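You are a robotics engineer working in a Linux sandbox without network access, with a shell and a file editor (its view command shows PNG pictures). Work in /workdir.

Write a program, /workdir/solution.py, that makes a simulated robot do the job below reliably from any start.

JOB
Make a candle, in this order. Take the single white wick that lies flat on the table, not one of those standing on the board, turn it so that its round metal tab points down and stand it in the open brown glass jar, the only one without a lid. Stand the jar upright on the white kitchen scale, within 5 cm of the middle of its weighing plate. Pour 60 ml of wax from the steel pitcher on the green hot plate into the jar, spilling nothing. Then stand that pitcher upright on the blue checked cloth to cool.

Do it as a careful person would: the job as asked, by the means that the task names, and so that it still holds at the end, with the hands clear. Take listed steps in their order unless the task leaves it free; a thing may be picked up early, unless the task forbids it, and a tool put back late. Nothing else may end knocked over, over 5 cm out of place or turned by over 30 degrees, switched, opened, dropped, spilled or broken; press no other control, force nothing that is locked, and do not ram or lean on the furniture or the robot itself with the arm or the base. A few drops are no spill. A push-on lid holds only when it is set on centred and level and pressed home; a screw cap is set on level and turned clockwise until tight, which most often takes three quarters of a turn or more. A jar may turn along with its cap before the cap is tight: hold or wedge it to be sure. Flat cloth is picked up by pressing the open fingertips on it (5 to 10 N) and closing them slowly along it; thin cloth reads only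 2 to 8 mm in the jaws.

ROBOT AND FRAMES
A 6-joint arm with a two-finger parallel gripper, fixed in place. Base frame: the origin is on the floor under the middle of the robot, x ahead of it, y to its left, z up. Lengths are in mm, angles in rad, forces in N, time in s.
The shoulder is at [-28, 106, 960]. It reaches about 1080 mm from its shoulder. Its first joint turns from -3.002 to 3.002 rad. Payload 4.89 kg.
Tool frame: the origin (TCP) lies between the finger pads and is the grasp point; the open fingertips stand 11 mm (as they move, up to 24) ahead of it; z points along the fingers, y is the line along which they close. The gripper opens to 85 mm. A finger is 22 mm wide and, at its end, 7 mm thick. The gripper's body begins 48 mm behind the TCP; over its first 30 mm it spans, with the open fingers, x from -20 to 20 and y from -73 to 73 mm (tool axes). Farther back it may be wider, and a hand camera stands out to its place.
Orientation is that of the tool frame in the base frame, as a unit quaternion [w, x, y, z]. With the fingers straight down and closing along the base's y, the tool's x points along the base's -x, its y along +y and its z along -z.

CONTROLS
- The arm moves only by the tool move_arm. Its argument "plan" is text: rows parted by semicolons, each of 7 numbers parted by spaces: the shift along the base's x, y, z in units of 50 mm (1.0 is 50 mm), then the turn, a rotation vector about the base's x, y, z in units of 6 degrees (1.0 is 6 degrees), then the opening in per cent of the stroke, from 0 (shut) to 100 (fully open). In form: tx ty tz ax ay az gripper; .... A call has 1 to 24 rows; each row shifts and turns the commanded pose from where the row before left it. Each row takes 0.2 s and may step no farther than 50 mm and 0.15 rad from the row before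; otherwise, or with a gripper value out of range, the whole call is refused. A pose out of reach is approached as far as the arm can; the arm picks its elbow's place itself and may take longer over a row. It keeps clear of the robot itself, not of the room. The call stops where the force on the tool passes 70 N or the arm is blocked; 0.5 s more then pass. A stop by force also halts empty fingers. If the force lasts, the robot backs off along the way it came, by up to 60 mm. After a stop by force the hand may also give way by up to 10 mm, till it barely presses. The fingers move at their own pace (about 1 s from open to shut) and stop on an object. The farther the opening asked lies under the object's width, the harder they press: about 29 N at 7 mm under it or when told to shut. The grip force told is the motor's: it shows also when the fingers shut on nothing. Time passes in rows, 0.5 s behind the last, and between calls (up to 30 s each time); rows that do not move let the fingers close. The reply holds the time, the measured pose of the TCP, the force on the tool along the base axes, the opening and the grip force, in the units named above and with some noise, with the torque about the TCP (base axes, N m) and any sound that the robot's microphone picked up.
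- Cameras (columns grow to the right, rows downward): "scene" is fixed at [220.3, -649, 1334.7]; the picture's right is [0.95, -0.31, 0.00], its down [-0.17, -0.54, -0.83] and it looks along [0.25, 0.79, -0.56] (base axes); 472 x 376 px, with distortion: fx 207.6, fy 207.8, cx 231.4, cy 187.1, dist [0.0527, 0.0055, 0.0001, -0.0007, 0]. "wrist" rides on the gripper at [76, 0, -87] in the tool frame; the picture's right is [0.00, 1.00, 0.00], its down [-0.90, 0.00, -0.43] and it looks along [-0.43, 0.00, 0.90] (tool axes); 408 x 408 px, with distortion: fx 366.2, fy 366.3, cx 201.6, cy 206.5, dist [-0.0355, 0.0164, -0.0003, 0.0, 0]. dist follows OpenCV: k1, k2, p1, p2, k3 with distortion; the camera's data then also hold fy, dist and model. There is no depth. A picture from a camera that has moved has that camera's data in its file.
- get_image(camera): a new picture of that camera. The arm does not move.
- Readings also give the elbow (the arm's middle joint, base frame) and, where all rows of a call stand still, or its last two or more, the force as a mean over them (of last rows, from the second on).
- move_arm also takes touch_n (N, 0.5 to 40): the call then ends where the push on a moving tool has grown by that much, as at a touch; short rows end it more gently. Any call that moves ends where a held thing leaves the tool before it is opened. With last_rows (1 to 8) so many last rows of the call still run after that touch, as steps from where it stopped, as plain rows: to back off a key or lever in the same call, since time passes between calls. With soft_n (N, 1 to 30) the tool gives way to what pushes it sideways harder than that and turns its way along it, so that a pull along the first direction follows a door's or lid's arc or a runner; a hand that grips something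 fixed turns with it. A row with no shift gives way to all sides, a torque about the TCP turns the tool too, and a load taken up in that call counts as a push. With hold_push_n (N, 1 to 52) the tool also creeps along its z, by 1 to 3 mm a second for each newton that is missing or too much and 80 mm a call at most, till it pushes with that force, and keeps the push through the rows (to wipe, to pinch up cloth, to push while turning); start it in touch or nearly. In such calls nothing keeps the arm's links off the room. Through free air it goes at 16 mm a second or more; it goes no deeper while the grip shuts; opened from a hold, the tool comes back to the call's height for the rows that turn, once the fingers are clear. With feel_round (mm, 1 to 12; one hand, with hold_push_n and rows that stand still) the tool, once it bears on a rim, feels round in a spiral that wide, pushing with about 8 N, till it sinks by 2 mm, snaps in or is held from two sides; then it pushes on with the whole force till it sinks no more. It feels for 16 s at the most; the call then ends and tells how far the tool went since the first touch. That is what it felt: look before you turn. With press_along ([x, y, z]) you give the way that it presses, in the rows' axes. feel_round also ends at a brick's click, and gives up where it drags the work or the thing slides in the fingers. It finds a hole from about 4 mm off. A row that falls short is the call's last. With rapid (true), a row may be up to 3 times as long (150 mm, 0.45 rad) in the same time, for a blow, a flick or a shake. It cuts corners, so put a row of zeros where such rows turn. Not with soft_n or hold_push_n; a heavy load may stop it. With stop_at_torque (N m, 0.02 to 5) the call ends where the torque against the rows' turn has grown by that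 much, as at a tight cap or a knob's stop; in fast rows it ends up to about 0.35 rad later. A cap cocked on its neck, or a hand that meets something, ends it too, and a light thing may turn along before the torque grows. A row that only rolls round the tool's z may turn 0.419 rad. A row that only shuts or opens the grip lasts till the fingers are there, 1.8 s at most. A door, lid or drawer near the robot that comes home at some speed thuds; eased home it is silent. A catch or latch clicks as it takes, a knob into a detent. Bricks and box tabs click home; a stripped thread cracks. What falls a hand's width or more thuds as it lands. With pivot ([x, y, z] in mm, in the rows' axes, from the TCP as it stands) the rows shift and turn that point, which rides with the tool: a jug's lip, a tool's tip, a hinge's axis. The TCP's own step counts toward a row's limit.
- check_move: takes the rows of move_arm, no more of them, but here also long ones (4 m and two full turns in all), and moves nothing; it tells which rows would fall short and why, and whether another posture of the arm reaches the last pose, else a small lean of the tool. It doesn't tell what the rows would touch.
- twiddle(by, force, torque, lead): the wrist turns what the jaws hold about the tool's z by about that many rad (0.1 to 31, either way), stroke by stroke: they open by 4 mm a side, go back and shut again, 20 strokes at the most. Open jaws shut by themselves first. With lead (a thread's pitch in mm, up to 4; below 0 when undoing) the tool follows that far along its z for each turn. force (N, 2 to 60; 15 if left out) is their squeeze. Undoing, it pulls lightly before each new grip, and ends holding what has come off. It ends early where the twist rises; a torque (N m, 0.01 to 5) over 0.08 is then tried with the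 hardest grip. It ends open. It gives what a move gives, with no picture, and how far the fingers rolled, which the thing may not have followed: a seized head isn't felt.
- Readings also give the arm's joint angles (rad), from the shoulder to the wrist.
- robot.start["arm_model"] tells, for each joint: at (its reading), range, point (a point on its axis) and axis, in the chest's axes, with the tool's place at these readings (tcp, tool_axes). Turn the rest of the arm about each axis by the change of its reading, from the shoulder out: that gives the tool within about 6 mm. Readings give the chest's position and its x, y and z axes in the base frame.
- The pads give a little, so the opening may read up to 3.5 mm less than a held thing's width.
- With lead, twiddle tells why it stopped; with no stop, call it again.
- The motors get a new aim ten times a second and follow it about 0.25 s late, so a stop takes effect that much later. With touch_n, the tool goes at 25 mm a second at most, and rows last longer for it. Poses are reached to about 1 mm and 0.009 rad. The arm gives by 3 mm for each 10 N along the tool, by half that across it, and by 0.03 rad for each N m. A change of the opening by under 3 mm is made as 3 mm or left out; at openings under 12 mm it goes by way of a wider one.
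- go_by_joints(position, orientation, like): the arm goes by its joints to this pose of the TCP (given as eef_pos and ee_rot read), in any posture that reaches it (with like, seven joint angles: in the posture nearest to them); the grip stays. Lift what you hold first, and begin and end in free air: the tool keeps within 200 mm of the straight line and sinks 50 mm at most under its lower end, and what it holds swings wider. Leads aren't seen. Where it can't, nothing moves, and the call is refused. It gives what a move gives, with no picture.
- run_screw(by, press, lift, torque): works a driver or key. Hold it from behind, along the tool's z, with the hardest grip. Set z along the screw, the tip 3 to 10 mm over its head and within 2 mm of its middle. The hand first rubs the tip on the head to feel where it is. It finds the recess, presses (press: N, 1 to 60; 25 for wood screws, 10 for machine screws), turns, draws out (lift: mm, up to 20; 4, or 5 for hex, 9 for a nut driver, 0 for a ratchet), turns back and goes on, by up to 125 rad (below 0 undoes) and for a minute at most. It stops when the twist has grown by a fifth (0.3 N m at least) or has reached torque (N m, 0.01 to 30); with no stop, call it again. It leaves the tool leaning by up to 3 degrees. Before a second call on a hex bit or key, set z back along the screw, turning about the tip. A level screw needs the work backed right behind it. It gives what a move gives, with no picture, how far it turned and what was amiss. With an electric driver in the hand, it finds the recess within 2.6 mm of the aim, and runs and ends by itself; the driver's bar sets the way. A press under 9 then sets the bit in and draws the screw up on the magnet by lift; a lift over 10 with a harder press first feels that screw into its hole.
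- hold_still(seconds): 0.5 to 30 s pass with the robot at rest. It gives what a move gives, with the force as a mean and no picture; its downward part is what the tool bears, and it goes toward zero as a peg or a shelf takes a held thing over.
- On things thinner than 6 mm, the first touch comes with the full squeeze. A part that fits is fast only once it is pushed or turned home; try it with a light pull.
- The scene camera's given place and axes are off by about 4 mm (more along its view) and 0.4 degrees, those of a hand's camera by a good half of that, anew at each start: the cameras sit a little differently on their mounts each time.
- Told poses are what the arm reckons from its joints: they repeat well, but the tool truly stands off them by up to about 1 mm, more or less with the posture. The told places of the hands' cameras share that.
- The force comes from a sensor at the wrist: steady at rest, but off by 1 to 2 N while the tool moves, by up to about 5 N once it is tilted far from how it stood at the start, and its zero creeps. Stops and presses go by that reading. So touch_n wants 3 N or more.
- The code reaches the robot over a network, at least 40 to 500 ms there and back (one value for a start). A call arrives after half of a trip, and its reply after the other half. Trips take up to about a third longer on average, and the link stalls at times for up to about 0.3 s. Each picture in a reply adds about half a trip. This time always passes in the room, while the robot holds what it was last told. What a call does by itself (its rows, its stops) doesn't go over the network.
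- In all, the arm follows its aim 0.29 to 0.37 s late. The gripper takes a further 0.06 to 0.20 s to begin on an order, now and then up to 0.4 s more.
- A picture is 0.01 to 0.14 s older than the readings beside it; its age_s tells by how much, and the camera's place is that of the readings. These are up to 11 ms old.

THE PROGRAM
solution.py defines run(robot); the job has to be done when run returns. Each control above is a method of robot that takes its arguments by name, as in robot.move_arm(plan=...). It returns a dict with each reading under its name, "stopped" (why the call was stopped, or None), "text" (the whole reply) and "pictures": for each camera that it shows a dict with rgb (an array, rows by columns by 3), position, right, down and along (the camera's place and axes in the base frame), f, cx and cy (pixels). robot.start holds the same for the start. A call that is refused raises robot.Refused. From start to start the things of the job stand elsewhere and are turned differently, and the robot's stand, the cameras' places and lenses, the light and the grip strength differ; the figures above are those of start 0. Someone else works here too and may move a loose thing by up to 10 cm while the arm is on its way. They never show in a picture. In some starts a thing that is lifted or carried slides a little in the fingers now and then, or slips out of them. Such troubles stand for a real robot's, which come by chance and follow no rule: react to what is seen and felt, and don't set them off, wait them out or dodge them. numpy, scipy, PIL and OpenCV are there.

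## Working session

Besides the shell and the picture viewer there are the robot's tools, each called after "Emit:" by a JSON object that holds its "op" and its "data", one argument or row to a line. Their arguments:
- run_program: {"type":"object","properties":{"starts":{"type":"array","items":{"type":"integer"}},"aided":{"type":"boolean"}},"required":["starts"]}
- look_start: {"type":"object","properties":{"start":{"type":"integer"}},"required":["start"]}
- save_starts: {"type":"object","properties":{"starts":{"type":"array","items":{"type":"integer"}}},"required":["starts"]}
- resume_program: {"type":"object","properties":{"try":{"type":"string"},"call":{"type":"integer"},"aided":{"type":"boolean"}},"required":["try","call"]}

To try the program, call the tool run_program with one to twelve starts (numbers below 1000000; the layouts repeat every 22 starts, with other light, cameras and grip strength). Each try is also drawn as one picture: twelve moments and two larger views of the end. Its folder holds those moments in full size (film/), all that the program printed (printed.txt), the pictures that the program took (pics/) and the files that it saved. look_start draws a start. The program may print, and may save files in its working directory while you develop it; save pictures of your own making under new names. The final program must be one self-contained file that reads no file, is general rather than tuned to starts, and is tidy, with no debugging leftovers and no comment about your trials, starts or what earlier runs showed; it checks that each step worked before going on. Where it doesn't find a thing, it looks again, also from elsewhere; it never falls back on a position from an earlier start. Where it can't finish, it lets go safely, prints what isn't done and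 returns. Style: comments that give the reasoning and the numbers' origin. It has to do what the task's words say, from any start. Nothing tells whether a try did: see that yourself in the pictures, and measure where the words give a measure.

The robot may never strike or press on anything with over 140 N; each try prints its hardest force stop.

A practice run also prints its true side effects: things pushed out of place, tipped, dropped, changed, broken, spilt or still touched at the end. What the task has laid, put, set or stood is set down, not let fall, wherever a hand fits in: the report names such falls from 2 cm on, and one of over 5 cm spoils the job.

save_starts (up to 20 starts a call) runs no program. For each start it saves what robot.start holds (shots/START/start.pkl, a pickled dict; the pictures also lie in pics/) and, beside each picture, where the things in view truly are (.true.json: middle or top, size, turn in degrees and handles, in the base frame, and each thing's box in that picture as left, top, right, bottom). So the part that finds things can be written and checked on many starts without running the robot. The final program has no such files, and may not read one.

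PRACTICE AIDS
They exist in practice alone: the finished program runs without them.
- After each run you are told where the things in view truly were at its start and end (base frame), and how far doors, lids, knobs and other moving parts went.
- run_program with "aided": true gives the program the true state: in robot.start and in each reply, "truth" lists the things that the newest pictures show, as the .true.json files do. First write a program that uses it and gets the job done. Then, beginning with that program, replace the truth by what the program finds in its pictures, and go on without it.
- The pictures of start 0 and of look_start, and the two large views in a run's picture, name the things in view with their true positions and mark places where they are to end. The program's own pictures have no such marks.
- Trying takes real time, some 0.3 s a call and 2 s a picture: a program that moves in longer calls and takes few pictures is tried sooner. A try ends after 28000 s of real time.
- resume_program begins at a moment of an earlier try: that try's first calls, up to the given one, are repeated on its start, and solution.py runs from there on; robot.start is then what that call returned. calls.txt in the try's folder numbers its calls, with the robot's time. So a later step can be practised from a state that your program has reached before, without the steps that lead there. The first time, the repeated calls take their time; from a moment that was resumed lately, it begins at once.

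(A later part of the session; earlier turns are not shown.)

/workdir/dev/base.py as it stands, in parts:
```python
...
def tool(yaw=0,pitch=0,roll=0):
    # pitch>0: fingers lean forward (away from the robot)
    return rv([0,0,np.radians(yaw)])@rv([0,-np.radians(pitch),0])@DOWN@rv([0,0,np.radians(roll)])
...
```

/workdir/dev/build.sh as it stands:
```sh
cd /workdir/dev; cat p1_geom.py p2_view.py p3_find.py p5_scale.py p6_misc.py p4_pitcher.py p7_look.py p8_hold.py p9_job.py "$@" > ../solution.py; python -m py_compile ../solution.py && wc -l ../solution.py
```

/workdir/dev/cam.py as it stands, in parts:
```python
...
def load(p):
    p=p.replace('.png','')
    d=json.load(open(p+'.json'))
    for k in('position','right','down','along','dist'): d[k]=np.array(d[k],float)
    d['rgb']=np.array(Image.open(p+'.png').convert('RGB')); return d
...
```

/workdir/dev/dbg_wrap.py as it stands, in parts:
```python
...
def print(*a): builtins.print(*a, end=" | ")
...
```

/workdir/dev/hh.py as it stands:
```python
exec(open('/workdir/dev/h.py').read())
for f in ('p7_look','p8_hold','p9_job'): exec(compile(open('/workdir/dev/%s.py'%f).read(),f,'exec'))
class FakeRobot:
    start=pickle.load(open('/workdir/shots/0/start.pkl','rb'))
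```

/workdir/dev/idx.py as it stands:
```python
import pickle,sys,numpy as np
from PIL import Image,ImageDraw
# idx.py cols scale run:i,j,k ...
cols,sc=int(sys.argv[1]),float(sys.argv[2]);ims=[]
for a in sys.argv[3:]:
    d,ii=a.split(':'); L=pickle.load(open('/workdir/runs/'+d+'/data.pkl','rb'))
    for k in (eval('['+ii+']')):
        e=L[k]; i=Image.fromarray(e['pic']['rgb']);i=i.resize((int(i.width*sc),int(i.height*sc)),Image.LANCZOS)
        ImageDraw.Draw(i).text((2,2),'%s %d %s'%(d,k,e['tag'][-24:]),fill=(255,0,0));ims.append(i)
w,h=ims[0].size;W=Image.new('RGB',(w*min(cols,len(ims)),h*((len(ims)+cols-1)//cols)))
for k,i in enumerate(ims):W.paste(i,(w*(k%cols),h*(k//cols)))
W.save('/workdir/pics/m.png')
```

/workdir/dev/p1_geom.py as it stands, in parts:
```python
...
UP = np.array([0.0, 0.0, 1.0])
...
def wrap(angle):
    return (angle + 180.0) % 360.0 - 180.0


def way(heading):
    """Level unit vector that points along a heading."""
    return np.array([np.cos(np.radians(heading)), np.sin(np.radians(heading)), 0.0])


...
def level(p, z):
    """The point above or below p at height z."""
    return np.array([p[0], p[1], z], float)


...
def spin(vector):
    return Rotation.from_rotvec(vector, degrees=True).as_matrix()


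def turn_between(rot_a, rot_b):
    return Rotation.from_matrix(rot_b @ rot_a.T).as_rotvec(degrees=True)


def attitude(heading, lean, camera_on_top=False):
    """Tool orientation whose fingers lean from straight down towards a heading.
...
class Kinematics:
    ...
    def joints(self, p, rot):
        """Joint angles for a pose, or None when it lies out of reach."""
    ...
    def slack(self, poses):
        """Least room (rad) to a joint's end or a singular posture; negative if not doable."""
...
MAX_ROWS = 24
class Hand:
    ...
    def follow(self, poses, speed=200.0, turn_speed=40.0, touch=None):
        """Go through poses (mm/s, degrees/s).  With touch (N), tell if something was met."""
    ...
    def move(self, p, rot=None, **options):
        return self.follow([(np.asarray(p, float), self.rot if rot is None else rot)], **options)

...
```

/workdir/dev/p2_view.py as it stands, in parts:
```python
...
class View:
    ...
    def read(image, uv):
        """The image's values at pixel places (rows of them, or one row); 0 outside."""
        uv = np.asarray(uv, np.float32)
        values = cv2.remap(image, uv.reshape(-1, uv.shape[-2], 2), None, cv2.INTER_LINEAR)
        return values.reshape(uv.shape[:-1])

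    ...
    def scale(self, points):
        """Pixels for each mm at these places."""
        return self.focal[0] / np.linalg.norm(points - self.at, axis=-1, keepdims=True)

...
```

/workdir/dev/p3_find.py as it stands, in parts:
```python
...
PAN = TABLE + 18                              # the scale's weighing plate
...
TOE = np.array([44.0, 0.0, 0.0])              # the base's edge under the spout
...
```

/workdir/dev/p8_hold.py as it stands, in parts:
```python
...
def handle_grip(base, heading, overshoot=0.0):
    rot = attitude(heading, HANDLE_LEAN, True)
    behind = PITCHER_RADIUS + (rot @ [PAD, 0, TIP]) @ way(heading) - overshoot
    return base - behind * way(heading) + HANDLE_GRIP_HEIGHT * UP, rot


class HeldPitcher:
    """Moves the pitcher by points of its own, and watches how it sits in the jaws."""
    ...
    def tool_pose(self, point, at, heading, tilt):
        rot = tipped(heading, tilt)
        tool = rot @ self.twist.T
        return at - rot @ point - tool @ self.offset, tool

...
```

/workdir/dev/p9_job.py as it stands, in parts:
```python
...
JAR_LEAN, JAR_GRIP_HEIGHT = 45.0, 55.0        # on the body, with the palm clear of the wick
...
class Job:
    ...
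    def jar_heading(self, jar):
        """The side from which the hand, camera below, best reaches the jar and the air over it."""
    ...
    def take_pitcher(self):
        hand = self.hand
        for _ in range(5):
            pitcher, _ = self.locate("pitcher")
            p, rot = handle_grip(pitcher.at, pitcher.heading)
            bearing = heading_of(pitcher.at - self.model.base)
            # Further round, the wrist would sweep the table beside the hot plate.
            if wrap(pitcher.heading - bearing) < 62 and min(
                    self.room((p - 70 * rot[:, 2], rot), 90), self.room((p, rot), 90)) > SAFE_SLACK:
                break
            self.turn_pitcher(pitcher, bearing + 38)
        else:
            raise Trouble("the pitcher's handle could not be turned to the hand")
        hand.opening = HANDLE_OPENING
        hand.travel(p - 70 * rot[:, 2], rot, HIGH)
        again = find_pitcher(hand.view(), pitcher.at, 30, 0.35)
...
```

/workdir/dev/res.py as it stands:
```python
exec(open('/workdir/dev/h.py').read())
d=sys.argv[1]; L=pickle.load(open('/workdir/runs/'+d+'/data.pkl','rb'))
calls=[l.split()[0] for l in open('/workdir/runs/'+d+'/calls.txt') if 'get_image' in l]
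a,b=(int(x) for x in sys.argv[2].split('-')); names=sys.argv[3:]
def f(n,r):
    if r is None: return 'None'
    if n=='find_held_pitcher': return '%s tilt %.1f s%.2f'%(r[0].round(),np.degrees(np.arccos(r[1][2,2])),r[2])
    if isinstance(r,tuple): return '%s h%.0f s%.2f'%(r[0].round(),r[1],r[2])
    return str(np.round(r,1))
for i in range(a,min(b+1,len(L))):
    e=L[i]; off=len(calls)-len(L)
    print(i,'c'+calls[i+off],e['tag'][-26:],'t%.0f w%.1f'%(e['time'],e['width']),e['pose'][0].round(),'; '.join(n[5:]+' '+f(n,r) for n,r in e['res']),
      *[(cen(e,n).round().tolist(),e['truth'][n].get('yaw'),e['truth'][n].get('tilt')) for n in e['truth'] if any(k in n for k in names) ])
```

```bash
cd /workdir; python3 dev/res.py 035_start19 17-26 'pouring' | cut -c1-200; cat > dev/t26.py <<'E'
exec(open('/workdir/dev/hh.py').read())
job=Job(FakeRobot()); h=job.hand; m=h.model
hp=HeldPitcher.__new__(HeldPitcher); hp.hand=h; p, tool = handle_grip(np.zeros(3), 0.0); hp.offset, hp.twist = -tool.T @ p, tool.T
base=np.array([1025.,49,814]); hd=-32
for z,t in ((0,0),(3,25),(30,25),(66,25)):
    pose=hp.tool_pose(TOE,base+TOE[0]*way(hd)+z*UP,hd,t); print(z,t,m.slack([pose]),m.joints(*pose))
E
python3 dev/t26.py
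```

```text
17 c75 locate.locate.look t141 w85.1 [732. 388. 988.] scale 196; scale None; scale None; scale None; scale [780. 443. 758.] h-0 s0.80; scale 196 ([1005.0, 61.0, 871.0], -32.0, 0)
18 c77 locate.locate.look t143 w85.1 [749. 386. 975.] jar [800. 441. 758.] h0 s0.93; lean 0.0 ([1005.0, 61.0, 871.0], -32.0, 0)
19 c80 locate.locate.look t148 w85.1 [ 961.   27. 1060.] pitcher [1025.   49.  814.] h-34 s0.66 ([1005.0, 61.0, 871.0], -32.0, 0)
20 c84 _as_main.pour.take_pitcher t160 w40.5 [911. 127. 930.] pitcher [1023.   52.  814.] h-32 s0.56 ([1005.0, 61.0, 871.0], -32.0, 0)
21 c87 pour.take_pitcher.__init__ t165 w12.3 [965.  87. 905.] held_pitcher [1026.   50.  811.] tilt 0.6 s0.92 ([1005.0, 62.0, 871.0], -32.0, 0)
22 c90 take_pitcher.lift.watch t171 w12.3 [1007.   61.  975.] held_pitcher [1026.   51.  863.] tilt 26.5 s0.89 ([1032.0, 46.0, 925.0], -32.0, 25)
23 c91 _module_as_main.pour.watch t171 w12.3 [1007.   61.  975.] held_pitcher [1027.   50.  862.] tilt 26.2 s0.90 ([1032.0, 46.0, 925.0], -32.0, 25)
24 c96 put_back.carry.watch t177 w12.3 [1007.   61. 1011.] held_pitcher [1028.   50.  897.] tilt 25.7 s0.90 ([1031.0, 46.0, 961.0], -32.0, 25)
25 c98 put_back.carry.watch t179 w12.3 [1004.   62. 1010.] held_pitcher [1025.   51.  897.] tilt 25.9 s0.90 ([1029.0, 47.0, 960.0], -32.0, 25)
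26 c100 put_back.set_down.watch t180 w12.3 [991.  70. 966.] held_pitcher [1023.   52.  855.] tilt 19.1 s0.91 ([1021.0, 52.0, 919.0], -32.0, 18)
0 0 0.17209829774337804 [ 0.10130096  1.1224752   1.12961825  3.39120882  2.18462032 -2.8822317 ]
3 25 0.34635179198083543 [ 0.02122638  1.00596178  0.90882378  2.61145428  1.96855478 -2.70797821]
30 25 0.34635179198083543 [ 0.02122638  0.98040414  0.88626804  2.5633409   1.96855478 -2.70797821]
66 25 0.34635179198083543 [ 0.02122638  0.95165222  0.84647614  2.49479707  1.96855478 -2.70797821]
```

```bash
cd /workdir; python3 - <<'E'
def sub(f,a,b,c=1):
    s=open(f).read(); assert s.count(a)>=1,(f,a); open(f,'w').write(s.replace(a,b) if c==0 else s.replace(a,b,c))
J='dev/p9_job.py'
sub(J,'''            # Further round, the wrist would sweep the table beside the hot plate.
            if wrap(pitcher.heading - bearing) < 62 and min(''','''            # Further left, the wrist would sweep the table beside the hot plate; from the
            # right, it would run into its roll's end on the way to the scale.
            if 0 < wrap(pitcher.heading - bearing) < 62 and min(''')
E
sh dev/build.sh dbg_wrap.py
```

```text
1486 ../solution.py
```

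Emit:
{"op": "run_program", "data": {
  "starts": [22,23,24,25,26,27,28,29,30,31,32,33],
  "aided": true
}}

```text
start 22: the program ran to its end; ended at 199 s after 123 calls; force stops 0; side effects: jar tipped; picture: runs/039_start22/film.png
truly, at the start (base frame, mm): waxed wick middle [545.0, 6.0, 745.0], turned -90.0 degrees; candle jar middle [622.0, 293.0, 783.0], turned -77.0 degrees; kitchen scale pan top [828.0, 390.0, 758.0], turned -90.0 degrees; pouring pitcher middle [1051.0, -19.0, 871.0], turned -17.0 degrees; cleaning cloth middle [750.0, -337.0, 741.0], its own corners [[615.0, -215.0, 741.0], [629.0, -471.0, 741.0], [884.0, -460.0, 741.0], [873.0, -201.0, 742.0]], 100% lying open
truly, at the end (base frame, mm): waxed wick middle [869.0, 401.0, 765.0], turned 124.0 degrees; candle jar middle [846.0, 397.0, 792.0], turned -64.0 degrees; kitchen scale pan top [835.0, 393.0, 758.0], turned -88.0 degrees; pouring pitcher middle [1051.0, -19.0, 871.0], turned -17.0 degrees; cleaning cloth middle [750.0, -337.0, 741.0], its own corners [[615.0, -215.0, 741.0], [629.0, -471.0, 741.0], [884.0, -460.0, 741.0], [873.0, -201.0, 742.0]], 100% lying open; kitchen scale tare button middle [733.0, 334.0, 759.0], slid to -0.0 (shut 0.0, open 2.0); kitchen scale middle [817.0, 392.0, 749.0], turned -88.0 degrees; soy wax block middle [772.0, 188.0, 751.0], turned -93.0 degrees; soy wax block middle [822.0, 188.0, 751.0], turned -86.0 degrees; pen middle [811.0, 530.0, 744.0], turned 6.0 degrees; soy wax block middle [775.0, 130.0, 751.0], turned -82.0 degrees; soy wax block middle [825.0, 130.0, 751.0], turned -88.0 degrees; wax tray middle [800.0, 130.0, 749.0], turned -87.0 degrees; pen middle [803.0, 566.0, 744.0], turned 1.0 degrees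; blotter strip middle [980.0, 480.0, 740.0], turned -86.0 degrees; soy wax block middle [778.0, 72.0, 751.0], turned -84.0 degrees
truly, parts that move: kitchen scale tare button slides from 0 (shut) to 2 (open) mm: -0 at the start, -0 to -0 on the way, -0 at the end; heat dial turns from 0 (shut) to 150 (open) degrees: 0 at the start, 0 to 0 on the way, 0 at the end; spray bottle trigger turns from 0 (shut) to 20 (open) degrees: -0 at the start, -0 to -0 on the way, -0 at the end
Trouble (stand the jar on the scale): the jar could not be made out | Trouble (stand the jar on the scale): the jar could not be made out | Trouble (stand the jar on the scale): the jar could not be made out | Not done: stand the jar on the scale; pour 60 ml of wax; stand the pitcher on the cloth | pics 39 zoom 1.025 lean [2] |

start 23: the program ran to its end; ended at 416 s after 214 calls; force stops 0; side effects: none; picture: runs/039_start23/film.png
truly, at the start (base frame, mm): waxed wick middle [445.0, 56.0, 745.0], turned -90.0 degrees; candle jar middle [344.0, 396.0, 783.0], turned -168.0 degrees; kitchen scale pan top [728.0, 440.0, 758.0], turned -90.0 degrees; pouring pitcher middle [984.0, 16.0, 871.0], turned -179.0 degrees; cleaning cloth middle [650.0, -287.0, 741.0], its own corners [[515.0, -165.0, 741.0], [529.0, -421.0, 741.0], [784.0, -410.0, 741.0], [773.0, -151.0, 742.0]], 100% lying open; teaspoon middle [610.0, -70.0, 747.0], turned -80.0 degrees
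truly, at the end (base frame, mm): candle jar middle [749.0, 442.0, 801.0], turned 104.0 degrees; kitchen scale pan top [728.0, 440.0, 758.0], turned -90.0 degrees; pouring pitcher middle [621.0, -282.0, 798.0], turned -6.0 degrees; cleaning cloth middle [650.0, -287.0, 741.0], its own corners [[515.0, -165.0, 741.0], [529.0, -421.0, 741.0], [784.0, -410.0, 741.0], [773.0, -151.0, 742.0]], 100% lying open; teaspoon middle [610.0, -70.0, 747.0], turned -80.0 degrees; petal bowl middle [720.0, -60.0, 768.0], turned -90.0 degrees; spray bottle trigger middle [942.0, -405.0, 965.0], turned to -0.0 degrees (shut 0.0, open 20.0)
truly, parts that move: heat dial turns from 0 (shut) to 150 (open) degrees: 0 at the start, 0 to 0 on the way, 0 at the end; kitchen scale tare button slides from 0 (shut) to 2 (open) mm: -0 at the start, -0 to -0 on the way, -0 at the end; spray bottle trigger turns from 0 (shut) to 20 (open) degrees: -0 at the start, -0 to -0 on the way, -0 at the end
Poured 53 g of wax, which is 60 ml. | The candle is made. | pics 61 zoom 1.010 lean [0, 0] |

start 24: the program ran to its end; ended at 401 s after 215 calls; force stops 0; side effects: none; picture: runs/039_start24/film.png
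truly, at the start (base frame, mm): waxed wick middle [495.0, 6.0, 745.0], turned -90.0 degrees; candle jar middle [616.0, 84.0, 783.0], turned -176.0 degrees; kitchen scale pan top [778.0, 390.0, 758.0], turned -90.0 degrees; pouring pitcher middle [1021.0, -15.0, 871.0], turned -135.0 degrees; cleaning cloth middle [700.0, -337.0, 741.0], its own corners [[565.0, -215.0, 741.0], [579.0, -471.0, 741.0], [834.0, -460.0, 741.0], [823.0, -201.0, 742.0]], 100% lying open; jar lid middle [500.0, 450.0, 747.0], turned -90.0 degrees; kitchen scale tare button middle [674.0, 335.0, 759.0], slid to -0.0 (shut 0.0, open 2.0)
truly, at the end (base frame, mm): candle jar middle [801.0, 395.0, 801.0], turned -96.0 degrees; kitchen scale pan top [778.0, 390.0, 758.0], turned -90.0 degrees; pouring pitcher middle [679.0, -335.0, 798.0], turned -3.0 degrees; cleaning cloth middle [700.0, -337.0, 741.0], its own corners [[565.0, -215.0, 741.0], [579.0, -471.0, 741.0], [834.0, -460.0, 741.0], [823.0, -201.0, 742.0]], 100% lying open; teaspoon middle [660.0, -120.0, 747.0], turned -80.0 degrees; spray bottle trigger middle [993.0, -454.0, 965.0], turned to -0.0 degrees (shut 0.0, open 20.0)
truly, parts that move: kitchen scale tare button slides from 0 (shut) to 2 (open) mm: -0 at the start, -0 to -0 on the way, -0 at the end; heat dial turns from 0 (shut) to 150 (open) degrees: 0 at the start, 0 to 0 on the way, 0 at the end; spray bottle trigger turns from 0 (shut) to 20 (open) degrees: -0 at the start, -0 to -0 on the way, -0 at the end
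Poured 52 g of wax, which is 59 ml. | The candle is made. | pics 58 zoom 1.018 lean [2, 0] |

start 25: the program ran to its end; ended at 280 s after 171 calls; force stops 0; side effects: none; picture: runs/039_start25/film.png
truly, at the start (base frame, mm): waxed wick middle [495.0, 56.0, 745.0], turned -90.0 degrees; candle jar middle [610.0, 124.0, 783.0], turned 93.0 degrees; kitchen scale pan top [778.0, 440.0, 758.0], turned -90.0 degrees; pouring pitcher middle [1040.0, 39.0, 871.0], turned 36.0 degrees; cleaning cloth middle [700.0, -287.0, 741.0], its own corners [[565.0, -165.0, 741.0], [579.0, -421.0, 741.0], [834.0, -410.0, 741.0], [823.0, -151.0, 742.0]], 100% lying open; teaspoon middle [660.0, -70.0, 747.0], turned -80.0 degrees; soy wax block middle [728.0, 122.0, 751.0], turned -84.0 degrees
truly, at the end (base frame, mm): candle jar middle [800.0, 443.0, 801.0], turned 162.0 degrees; kitchen scale pan top [778.0, 440.0, 758.0], turned -90.0 degrees; pouring pitcher middle [683.0, -285.0, 798.0], turned 1.0 degrees; cleaning cloth middle [700.0, -287.0, 741.0], its own corners [[565.0, -165.0, 741.0], [579.0, -421.0, 741.0], [834.0, -410.0, 741.0], [823.0, -151.0, 742.0]], 100% lying open; teaspoon middle [660.0, -70.0, 747.0], turned -80.0 degrees; petal bowl middle [770.0, -60.0, 768.0], turned -90.0 degrees; spray bottle trigger middle [993.0, -404.0, 965.0], turned to -0.0 degrees (shut 0.0, open 20.0)
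truly, parts that move: heat dial turns from 0 (shut) to 150 (open) degrees: 0 at the start, 0 to 0 on the way, 0 at the end; kitchen scale tare button slides from 0 (shut) to 2 (open) mm: -0 at the start, -0 to -0 on the way, -0 at the end; spray bottle trigger turns from 0 (shut) to 20 (open) degrees: -0 at the start, -0 to -0 on the way, -0 at the end
Poured 52 g of wax, which is 59 ml. | The candle is made. | pics 52 zoom 1.025 lean [2, 0] |

start 26: the program ran to its end; ended at 289 s after 163 calls; force stops 0; side effects: none; picture: runs/039_start26/film.png
truly, at the start (base frame, mm): waxed wick middle [545.0, 106.0, 745.0], turned -90.0 degrees; candle jar middle [583.0, 405.0, 783.0], turned 79.0 degrees; kitchen scale pan top [828.0, 490.0, 758.0], turned -90.0 degrees; pouring pitcher middle [1059.0, 86.0, 871.0], turned 82.0 degrees; cleaning cloth middle [750.0, -237.0, 741.0], its own corners [[615.0, -115.0, 741.0], [629.0, -371.0, 741.0], [884.0, -360.0, 741.0], [873.0, -101.0, 742.0]], 100% lying open
truly, at the end (base frame, mm): candle jar middle [850.0, 489.0, 801.0], turned 93.0 degrees; kitchen scale pan top [828.0, 490.0, 758.0], turned -90.0 degrees; pouring pitcher middle [732.0, -241.0, 798.0], turned 6.0 degrees; cleaning cloth middle [750.0, -237.0, 741.0], its own corners [[615.0, -115.0, 741.0], [629.0, -371.0, 741.0], [884.0, -360.0, 741.0], [873.0, -101.0, 742.0]], 100% lying open; teaspoon middle [710.0, -20.0, 747.0], turned -80.0 degrees; spray bottle trigger middle [1043.0, -354.0, 965.0], turned to -0.0 degrees (shut 0.0, open 20.0)
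truly, parts that move: kitchen scale tare button slides from 0 (shut) to 2 (open) mm: -0 at the start, -0 to -0 on the way, -0 at the end; spray bottle trigger turns from 0 (shut) to 20 (open) degrees: -0 at the start, -0 to -0 on the way, -0 at the end; heat dial turns from 0 (shut) to 150 (open) degrees: 0 at the start, 0 to 0 on the way, 0 at the end
Poured 54 g of wax, which is 61 ml. | The candle is made. | pics 47 zoom 1.015 lean [0, 0] |

start 27: the program ran to its end; ended at 305 s after 181 calls; force stops 0; side effects: none; picture: runs/039_start27/film.png
truly, at the start (base frame, mm): waxed wick middle [445.0, 6.0, 745.0], turned -90.0 degrees; candle jar middle [365.0, 284.0, 783.0], turned 152.0 degrees; kitchen scale pan top [728.0, 390.0, 758.0], turned -90.0 degrees; pouring pitcher middle [990.0, -14.0, 871.0], turned 16.0 degrees; cleaning cloth middle [650.0, -337.0, 741.0], its own corners [[515.0, -215.0, 741.0], [529.0, -471.0, 741.0], [784.0, -460.0, 741.0], [773.0, -201.0, 742.0]], 100% lying open
truly, at the end (base frame, mm): candle jar middle [748.0, 393.0, 801.0], turned 59.0 degrees; kitchen scale pan top [728.0, 390.0, 758.0], turned -90.0 degrees; pouring pitcher middle [629.0, -334.0, 798.0], turned -5.0 degrees; cleaning cloth middle [650.0, -337.0, 741.0], its own corners [[515.0, -215.0, 741.0], [529.0, -470.0, 741.0], [784.0, -460.0, 741.0], [773.0, -201.0, 742.0]], 100% lying open; teaspoon middle [610.0, -120.0, 747.0], turned -80.0 degrees; petal bowl middle [720.0, -110.0, 768.0], turned -90.0 degrees
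truly, parts that move: heat dial turns from 0 (shut) to 150 (open) degrees: 0 at the start, 0 to 0 on the way, 0 at the end; kitchen scale tare button slides from 0 (shut) to 2 (open) mm: -0 at the start, -0 to -0 on the way, -0 at the end; spray bottle trigger turns from 0 (shut) to 20 (open) degrees: -0 at the start, -0 to -0 on the way, -0 at the end
Poured 51 g of wax, which is 58 ml. | The candle is made. | pics 55 zoom 1.020 lean [3, 2] |

start 28: the program ran to its end; ended at 333 s after 180 calls; force stops 0; side effects: none; picture: runs/039_start28/film.png
truly, at the start (base frame, mm): waxed wick middle [545.0, 6.0, 745.0], turned -90.0 degrees; candle jar middle [454.0, 241.0, 783.0], turned 135.0 degrees; kitchen scale pan top [828.0, 390.0, 758.0], turned -90.0 degrees; pouring pitcher middle [1051.0, -19.0, 871.0], turned 161.0 degrees; cleaning cloth middle [750.0, -337.0, 741.0], its own corners [[615.0, -215.0, 741.0], [629.0, -471.0, 741.0], [884.0, -460.0, 741.0], [873.0, -201.0, 742.0]], 100% lying open; jar lid middle [550.0, 450.0, 747.0], turned -90.0 degrees
truly, at the end (base frame, mm): candle jar middle [848.0, 387.0, 801.0], turned 46.0 degrees; kitchen scale pan top [828.0, 390.0, 758.0], turned -90.0 degrees; pouring pitcher middle [728.0, -340.0, 798.0], turned 4.0 degrees; cleaning cloth middle [750.0, -337.0, 741.0], its own corners [[615.0, -215.0, 741.0], [629.0, -471.0, 741.0], [884.0, -460.0, 741.0], [873.0, -201.0, 742.0]], 100% lying open; teaspoon middle [710.0, -120.0, 747.0], turned -80.0 degrees
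truly, parts that move: kitchen scale tare button slides from 0 (shut) to 2 (open) mm: -0 at the start, -0 to -0 on the way, -0 at the end; heat dial turns from 0 (shut) to 150 (open) degrees: 0 at the start, 0 to 0 on the way, 0 at the end; spray bottle trigger turns from 0 (shut) to 20 (open) degrees: -0 at the start, -0 to -0 on the way, -0 at the end
Poured 54 g of wax, which is 61 ml. | The candle is made. | pics 50 zoom 1.020 lean [3, 0] |

start 29: the program ran to its end; ended at 312 s after 177 calls; force stops 0; side effects: none; picture: runs/039_start29/film.png
truly, at the start (base frame, mm): waxed wick middle [495.0, 56.0, 745.0], turned -90.0 degrees; candle jar middle [382.0, 376.0, 783.0], turned -137.0 degrees; kitchen scale pan top [778.0, 440.0, 758.0], turned -90.0 degrees; pouring pitcher middle [1029.0, 25.0, 871.0], turned -14.0 degrees; cleaning cloth middle [700.0, -287.0, 741.0], its own corners [[565.0, -165.0, 741.0], [579.0, -421.0, 741.0], [834.0, -410.0, 741.0], [823.0, -151.0, 742.0]], 100% lying open; teaspoon middle [660.0, -70.0, 747.0], turned -80.0 degrees; petal bowl middle [770.0, -60.0, 768.0], turned -90.0 degrees
truly, at the end (base frame, mm): candle jar middle [801.0, 440.0, 801.0], turned 125.0 degrees; kitchen scale pan top [778.0, 440.0, 758.0], turned -90.0 degrees; pouring pitcher middle [681.0, -285.0, 798.0], turned 1.0 degrees; cleaning cloth middle [700.0, -287.0, 741.0], its own corners [[565.0, -165.0, 741.0], [579.0, -421.0, 741.0], [834.0, -410.0, 741.0], [823.0, -151.0, 742.0]], 100% lying open; teaspoon middle [660.0, -70.0, 747.0], turned -80.0 degrees; petal bowl middle [770.0, -60.0, 768.0], turned -90.0 degrees; spray bottle trigger middle [992.0, -405.0, 965.0], turned to -0.0 degrees (shut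 0.0, open 20.0)
truly, parts that move: heat dial turns from 0 (shut) to 150 (open) degrees: 0 at the start, 0 to 0 on the way, 0 at the end; kitchen scale tare button slides from 0 (shut) to 2 (open) mm: -0 at the start, -0 to -0 on the way, -0 at the end; spray bottle trigger turns from 0 (shut) to 20 (open) degrees: -0 at the start, -0 to -0 on the way, -0 at the end
Poured 51 g of wax, which is 58 ml. | The candle is made. | pics 50 zoom 1.005 lean [0, 0] |

start 30: the program ran to its end; ended at 366 s after 184 calls; force stops 0; side effects: none; picture: runs/039_start30/film.png
truly, at the start (base frame, mm): waxed wick middle [545.0, 56.0, 745.0], turned -90.0 degrees; candle jar middle [544.0, 235.0, 783.0], turned 34.0 degrees; kitchen scale pan top [828.0, 440.0, 758.0], turned -90.0 degrees; pouring pitcher middle [1048.0, 58.0, 871.0], turned -122.0 degrees; cleaning cloth middle [750.0, -287.0, 741.0], its own corners [[615.0, -165.0, 741.0], [629.0, -421.0, 741.0], [884.0, -410.0, 741.0], [873.0, -151.0, 742.0]], 100% lying open; teaspoon middle [710.0, -70.0, 747.0], turned -80.0 degrees; petal bowl middle [820.0, -60.0, 768.0], turned -90.0 degrees; soy wax block middle [778.0, 122.0, 751.0], turned -84.0 degrees; soy wax block middle [775.0, 180.0, 751.0], turned -82.0 degrees; soy wax block middle [828.0, 122.0, 751.0], turned -90.0 degrees; wax tray middle [800.0, 180.0, 749.0], turned -87.0 degrees
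truly, at the end (base frame, mm): pouring pitcher middle [730.0, -285.0, 798.0], turned 3.0 degrees; cleaning cloth middle [750.0, -287.0, 741.0], its own corners [[615.0, -165.0, 741.0], [629.0, -421.0, 741.0], [884.0, -410.0, 741.0], [873.0, -151.0, 742.0]], 100% lying open; teaspoon middle [710.0, -70.0, 747.0], turned -80.0 degrees; spray bottle trigger middle [1043.0, -404.0, 965.0], turned to -0.0 degrees (shut 0.0, open 20.0)
truly, parts that move: kitchen scale tare button slides from 0 (shut) to 2 (open) mm: -0 at the start, -0 to -0 on the way, -0 at the end; spray bottle trigger turns from 0 (shut) to 20 (open) degrees: -0 at the start, -0 to -0 on the way, -0 at the end; heat dial turns from 0 (shut) to 150 (open) degrees: 0 at the start, 0 to 0 on the way, 0 at the end; dial turns from 0 (shut) to 355 (open) degrees: 0 at the start, 0 to 0 on the way, 0 at the end
Poured 52 g of wax, which is 59 ml. | The candle is made. | pics 49 zoom 1.005 lean [2, 0] |

start 31: the program ran to its end; ended at 481 s after 209 calls; force stops 0; side effects: none; picture: runs/039_start31/film.png
truly, at the start (base frame, mm): waxed wick middle [495.0, 6.0, 745.0], turned -90.0 degrees; candle jar middle [492.0, 358.0, 783.0], turned 78.0 degrees; kitchen scale pan top [778.0, 390.0, 758.0], turned -90.0 degrees; pouring pitcher middle [1001.0, -12.0, 871.0], turned 71.0 degrees; cleaning cloth middle [700.0, -337.0, 741.0], its own corners [[565.0, -215.0, 741.0], [579.0, -471.0, 741.0], [834.0, -460.0, 741.0], [823.0, -201.0, 742.0]], 100% lying open; teaspoon middle [660.0, -120.0, 747.0], turned -80.0 degrees
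truly, at the end (base frame, mm): candle jar middle [801.0, 389.0, 801.0], turned 126.0 degrees; kitchen scale pan top [778.0, 390.0, 758.0], turned -90.0 degrees; pouring pitcher middle [682.0, -331.0, 798.0], turned -2.0 degrees; cleaning cloth middle [700.0, -337.0, 741.0], its own corners [[565.0, -215.0, 741.0], [579.0, -471.0, 741.0], [834.0, -460.0, 741.0], [823.0, -201.0, 742.0]], 100% lying open; teaspoon middle [660.0, -120.0, 747.0], turned -80.0 degrees
truly, parts that move: heat dial turns from 0 (shut) to 150 (open) degrees: 0 at the start, 0 to 0 on the way, 0 at the end; kitchen scale tare button slides from 0 (shut) to 2 (open) mm: -0 at the start, -0 to -0 on the way, -0 at the end; spray bottle trigger turns from 0 (shut) to 20 (open) degrees: -0 at the start, -0 to -0 on the way, -0 at the end; dial turns from 0 (shut) to 355 (open) degrees: 0 at the start, 0 to 0 on the way, 0 at the end
Poured 53 g of wax, which is 60 ml. | The candle is made. | pics 64 zoom 1.028 lean [2, 0] |

start 32: the program ran to its end; ended at 332 s after 185 calls; force stops 0; side effects: none; picture: runs/039_start32/film.png
truly, at the start (base frame, mm): waxed wick middle [545.0, 56.0, 745.0], turned -90.0 degrees; candle jar middle [609.0, 393.0, 783.0], turned 88.0 degrees; kitchen scale pan top [828.0, 440.0, 758.0], turned -90.0 degrees; pouring pitcher middle [1050.0, 70.0, 871.0], turned 144.0 degrees; cleaning cloth middle [750.0, -287.0, 741.0], its own corners [[615.0, -165.0, 741.0], [629.0, -421.0, 741.0], [884.0, -410.0, 741.0], [873.0, -151.0, 742.0]], 100% lying open; teaspoon middle [710.0, -70.0, 747.0], turned -80.0 degrees
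truly, at the end (base frame, mm): candle jar middle [850.0, 440.0, 801.0], turned 92.0 degrees; kitchen scale pan top [828.0, 440.0, 758.0], turned -90.0 degrees; pouring pitcher middle [731.0, -283.0, 798.0], turned 3.0 degrees; cleaning cloth middle [750.0, -287.0, 741.0], its own corners [[615.0, -165.0, 741.0], [629.0, -421.0, 741.0], [884.0, -410.0, 741.0], [873.0, -151.0, 742.0]], 100% lying open; teaspoon middle [710.0, -70.0, 747.0], turned -80.0 degrees; spray bottle trigger middle [1042.0, -405.0, 965.0], turned to -0.0 degrees (shut 0.0, open 20.0)
truly, parts that move: kitchen scale tare button slides from 0 (shut) to 2 (open) mm: -0 at the start, -0 to -0 on the way, -0 at the end; spray bottle trigger turns from 0 (shut) to 20 (open) degrees: -0 at the start, -0 to -0 on the way, -0 at the end; heat dial turns from 0 (shut) to 150 (open) degrees: 0 at the start, 0 to 0 on the way, 0 at the end
Poured 52 g of wax, which is 59 ml. | The candle is made. | pics 54 zoom 1.020 lean [0, 2] |

start 33: the program ran to its end; ended at 384 s after 210 calls; force stops 0; side effects: none; picture: runs/039_start33/film.png
truly, at the start (base frame, mm): waxed wick middle [495.0, 106.0, 745.0], turned -90.0 degrees; candle jar middle [434.0, 240.0, 783.0], turned 116.0 degrees; kitchen scale pan top [778.0, 490.0, 758.0], turned -90.0 degrees; pouring pitcher middle [1040.0, 90.0, 871.0], turned -139.0 degrees; cleaning cloth middle [700.0, -237.0, 741.0], its own corners [[565.0, -115.0, 741.0], [579.0, -371.0, 741.0], [834.0, -360.0, 741.0], [823.0, -101.0, 742.0]], 100% lying open; teaspoon middle [660.0, -20.0, 747.0], turned -80.0 degrees
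truly, at the end (base frame, mm): candle jar middle [798.0, 489.0, 801.0], turned 40.0 degrees; kitchen scale pan top [778.0, 490.0, 758.0], turned -90.0 degrees; pouring pitcher middle [680.0, -233.0, 798.0], turned 5.0 degrees; cleaning cloth middle [700.0, -237.0, 741.0], its own corners [[565.0, -115.0, 741.0], [579.0, -371.0, 741.0], [834.0, -360.0, 741.0], [823.0, -101.0, 742.0]], 100% lying open; teaspoon middle [660.0, -20.0, 747.0], turned -80.0 degrees; petal bowl middle [770.0, -10.0, 768.0], turned -90.0 degrees
truly, parts that move: heat dial turns from 0 (shut) to 150 (open) degrees: 0 at the start, 0 to 0 on the way, 0 at the end; kitchen scale tare button slides from 0 (shut) to 2 (open) mm: -0 at the start, -0 to -0 on the way, -0 at the end; spray bottle trigger turns from 0 (shut) to 20 (open) degrees: -0 at the start, -0 to -0 on the way, -0 at the end
Poured 53 g of wax, which is 60 ml. | The candle is made. | pics 54 zoom 1.012 lean [3, 0] |
```

```bash
cd /workdir; python3 dev/res.py 039_start22 11-18 'candle jar' 'waxed wick' | cut -c1-260; sed -n 48,66p runs/039_start22/calls.txt | tr '\n' ';'; python3 dev/idx.py 4 0.9 039_start22:13,14,15,16
```

```text
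11 c38 locate.locate.look t78 w84.7 [612. 286. 977.] jar [624. 295. 740.] h0 s0.94; lean 2.3 ([624.0, 292.0, 805.0], 58.0, 0) ([622.0, 293.0, 783.0], -77.0, 0)
12 c42 locate.locate.look t84 w84.7 [791. 374. 995.] scale 0; scale None; scale None; scale None; scale [831. 393. 758.] h0 s0.85 ([624.0, 292.0, 805.0], 58.0, 0) ([622.0, 293.0, 783.0], -77.0, 0)
13 c46 locate.locate.look t90 w84.7 [609. 286. 976.] jar [623. 295. 740.] h0 s0.94 ([624.0, 292.0, 805.0], 58.0, 0) ([622.0, 293.0, 783.0], -77.0, 0)
14 c49 main.jar_to_scale.move_jar t95 w84.7 [553. 298. 866.] jar [633. 294. 740.] h0 s0.67 ([624.0, 292.0, 805.0], 58.0, 0) ([622.0, 293.0, 783.0], -77.0, 0)
15 c59 locate.locate.look t122 w85.0 [778. 344. 988.] scale 164; scale None; scale None; scale None; scale [837. 390. 758.] h2 s0.80; scale 164 ([869.0, 401.0, 765.0], 124.0, 96) ([846.0, 397.0, 792.0], -64.0, 92)
16 c61 locate.locate.look t124 w85.0 [794. 343. 975.] jar None ([869.0, 401.0, 765.0], 124.0, 96) ([846.0, 397.0, 792.0], -64.0, 92)
17 c64 locate.locate.look t127 w85.0 [ 759.  312. 1118.] jar [851. 394. 758.] h0 s0.64 ([869.0, 401.0, 765.0], 124.0, 96) ([846.0, 397.0, 792.0], -64.0, 92)
18 c66 locate.locate.look t130 w85.0 [794. 344. 975.] jar None ([869.0, 401.0, 765.0], 124.0, 96) ([846.0, 397.0, 792.0], -64.0, 92)
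48 95.2 s move_arm;49 95.5 s get_image;50 98.5 s move_arm;51 100.8 s move_arm;52 103.2 s move_arm;53 108.9 s move_arm;54 110.4 s move_arm;55 112.1 s move_arm;56 114.5 s move_arm;57 116.0 s move_arm;58 121.6 s move_arm;59 121.9 s get_image;60 123.9 s move_arm;61 124.2 s get_image;62 125.7 s move_arm;63 127.4 s move_arm;64 127.8 s get_image;65 129.8 s move_arm;66 130.2 s get_image;
```

View /workdir/pics/m.png

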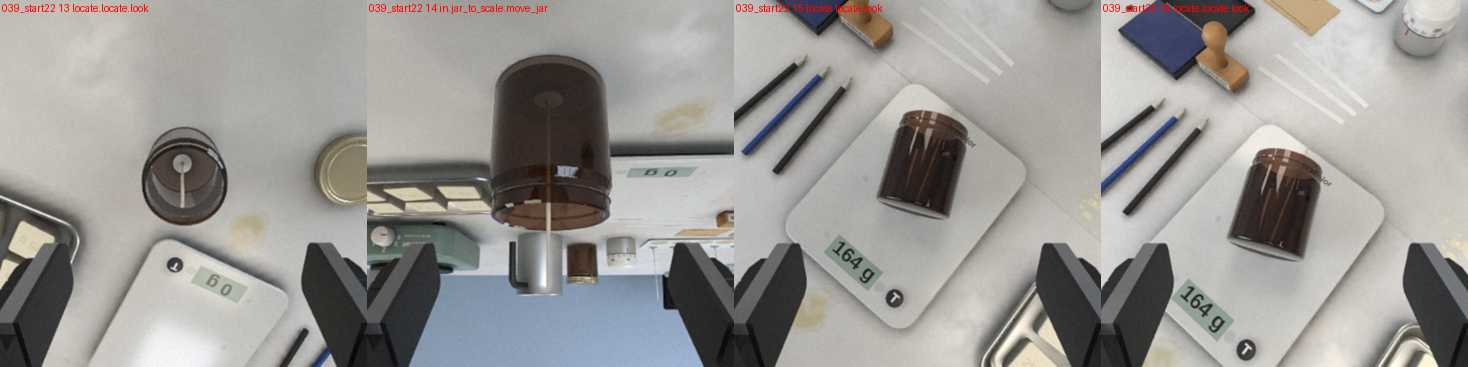

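```bash
cd /workdir; cat > /tmp/tail.py <<'E'
def run(robot):
    import pickle
    job=Job(robot); hand=job.hand; hand.zoom=1.025; hand.opening=0; log=[]
    def show():
        r=robot.get_image(camera='wrist'); log.append(dict(pic=r['pictures']['wrist'],tag='')); 
        T=[(t.get('centre',t.get('top')),t.get('tilt')) for t in r['truth'] if t['name'] in('candle jar','waxed wick','kitchen scale pan')]; r=hand.reading
        print('t%.1f'%r['time'],hand.p.round(),r['force'],r['wrist_torque'],r['width'],r['gripper_force'],T)
    show()
    height = PAN + 22 + JAR_GRIP_HEIGHT; to=np.array([851,393,758.]); rot=attitude(job.jar_heading(to), JAR_LEAN)
    hand.move(level(hand.p, height), speed=30); show()
    start, turn = hand.p, turn_between(hand.rot, rot)
    P=[(start + t * (level(to, height) - start), spin((t - 1) * turn) @ rot) for t in (1 - np.cos(np.linspace(0, np.pi, MAX_ROWS + 1)[1:])) / 2]
    for k in range(0,24,4):
        hand.follow(P[k:k+4]); show()
    pickle.dump(log,open('data.pkl','wb'))
E
sh dev/build.sh /tmp/tail.py
```

```text
1470 ../solution.py
```

Emit:
{"op": "resume_program", "data": {
  "try": "039_start22",
  "call": 51,
  "aided": true
}}

```text
start 22: the program crashed; ended at 109 s after 6 calls; force stops 0; side effects: jar tipped; jar is still touched; picture: runs/040_start22/film.png
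truly, at the start (base frame, mm): waxed wick middle [545.0, 6.0, 745.0], turned -90.0 degrees; candle jar middle [622.0, 293.0, 783.0], turned -77.0 degrees; kitchen scale pan top [828.0, 390.0, 758.0], turned -90.0 degrees; pouring pitcher middle [1051.0, -19.0, 871.0], turned -17.0 degrees; cleaning cloth middle [750.0, -337.0, 741.0], its own corners [[615.0, -215.0, 741.0], [629.0, -471.0, 741.0], [884.0, -460.0, 741.0], [873.0, -201.0, 742.0]], 100% lying open
truly, at the end (base frame, mm): candle jar middle [685.0, 319.0, 789.0], turned -82.0 degrees; kitchen scale pan top [828.0, 390.0, 758.0], turned -90.0 degrees; pouring pitcher middle [1051.0, -19.0, 871.0], turned -17.0 degrees; cleaning cloth middle [750.0, -337.0, 741.0], its own corners [[615.0, -215.0, 741.0], [629.0, -471.0, 741.0], [884.0, -460.0, 741.0], [873.0, -201.0, 742.0]], 100% lying open; kitchen scale middle [810.0, 390.0, 749.0], turned -90.0 degrees; soy wax block middle [772.0, 188.0, 751.0], turned -93.0 degrees; jar lid middle [550.0, 450.0, 747.0], turned -90.0 degrees; soy wax block middle [822.0, 188.0, 751.0], turned -86.0 degrees; soy wax block middle [775.0, 130.0, 751.0], turned -82.0 degrees; wax tray middle [800.0, 130.0, 749.0], turned -87.0 degrees; soy wax block middle [825.0, 130.0, 751.0], turned -88.0 degrees; soy wax block middle [778.0, 72.0, 751.0], turned -84.0 degrees; soy wax block middle [828.0, 72.0, 751.0], turned -90.0 degrees; blotter strip middle [980.0, 480.0, 740.0], turned -86.0 degrees; rubber stamp middle [940.0, 570.0, 779.0], turned -90.0 degrees; blotter strip middle [1004.0, 476.0, 740.0], turned -91.0 degrees
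truly, parts that move: heat dial turns from 0 (shut) to 150 (open) degrees: 0 at the start, 0 to 0 on the way, 0 at the end; spray bottle trigger turns from 0 (shut) to 20 (open) degrees: -0 at the start, -0 to -0 on the way, -0 at the end
t100.8 [623. 295. 796.] [0.5, -1.9, 0.7] [0.2, 0.07, 0.14] 67.2 22.7 [([622.0, 294.0, 783.0], 0), ([828.0, 390.0, 758.0], None)]
t103.7 [623. 295. 835.] [1.4, -1.8, -2.3] [0.18, 0.05, 0.12] 67.2 22.4 [([623.0, 294.0, 821.0], 0), ([828.0, 390.0, 758.0], None)]
t105.9 [638. 301. 835.] [0.7, -1.5, -2.0] [0.16, 0.02, 0.1] 67.2 22.5 [([638.0, 301.0, 822.0], 0), ([828.0, 390.0, 758.0], None)]
Traceback (most recent call last):
  File "solution.py", line 1469, in run
    hand.follow(P[k:k+4]); show()
    ~~~~~~~~~~~^^^^^^^^^^
  File "solution.py", line 197, in follow
    raise Trouble(f"the arm stopped short: {stopped or 'out of reach'}")
<run_path>.Trouble: the arm stopped short: stopped in row 4: the held thing left the tool; the commanded pose is now the measured one
```

```bash
cd /workdir; python3 - <<'E'
from PIL import Image
im=Image.open('runs/040_start22/film.png'); print(im.size); im.crop((0,600,im.width,im.height)).save('pics/m.png')
E
ls runs/040_start22/film; python3 dev/idx.py 4 0.9 038_start21:0,1,3,8; cp pics/m.png pics/m2.png;  python3 - <<'E'
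from PIL import Image
a=Image.open('/workdir/runs/040_start22/film.png'); a=a.crop((0,600,a.width,a.height)); b=Image.open('/workdir/pics/m2.png')
W=Image.new('RGB',(max(a.width,b.width),a.height+b.height)); W.paste(a,(0,0)); W.paste(b,(0,a.height)); W.save('/workdir/pics/m.png')
E
```

```text
(1280, 1000)
00_0s.png
01_15s.png
02_21s.png
03_35s.png
04_47s.png
05_53s.png
06_67s.png
07_72s.png
08_84s.png
09_96s.png
10_101s.png
11_109s.png
```

View /workdir/pics/m.png

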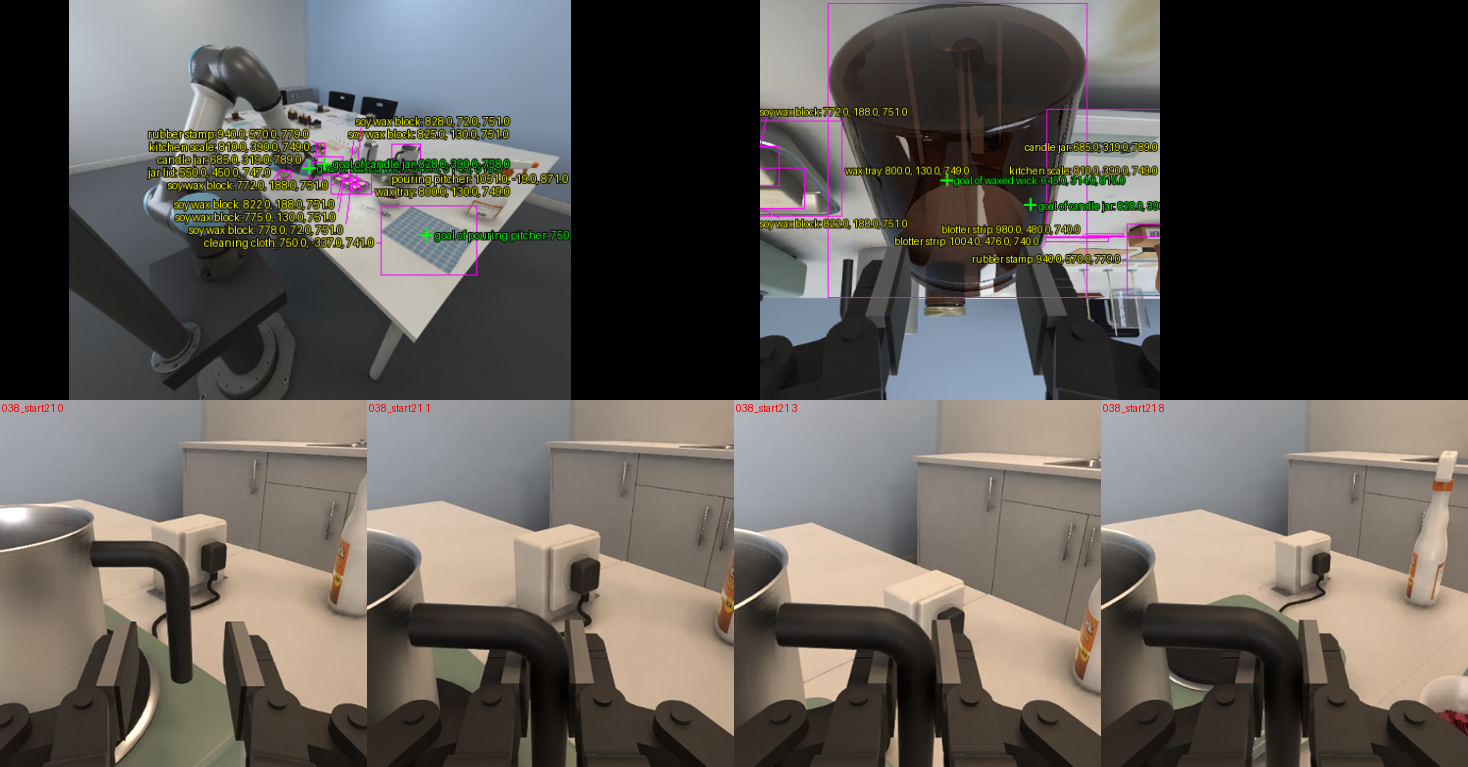

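```bash
cd /workdir; cat > dev/t27.py <<'E'
exec(open('/workdir/dev/h.py').read())
for d in sorted(glob.glob('/workdir/runs/03[59]_*')):
    L=pickle.load(open(d+'/data.pkl','rb')); o=[]
    for e in L:
        if 'weigh' in e['tag']:
            g=[r for n,r in e['res'] if n=='read_scale'][0]; t=e['truth']['pouring pitcher']
            if g and g>197: o.append((t['tilt'],g-196))
    D=dict(o)
    if o: print(d[-8:],' '.join('%d:%d'%x for x in D.items()))
E
python3 dev/t27.py
```

```text
_start16 57:23 59:51 58:43 44:51
_start17 57:38 58:51 46:52
_start18 57:28 59:53 46:54
_start20 57:25 59:50 60:52 43:53
5_start8 57:7 60:30 61:49 62:53 46:54
_start23 60:22 62:38 63:51 44:53
_start24 61:21 63:40 64:52 43:52
_start25 60:30 61:46 62:51 46:52
_start26 56:27 58:49 59:53 46:54
_start27 62:23 64:47 65:51 42:51
_start28 59:31 61:46 62:52 46:54
_start29 57:34 58:51 46:51
_start30 57:38 58:51 46:52
_start31 63:31 64:49 65:52 46:53
_start32 56:9 58:35 60:52 46:52
_start33 62:34 64:52 46:53
```

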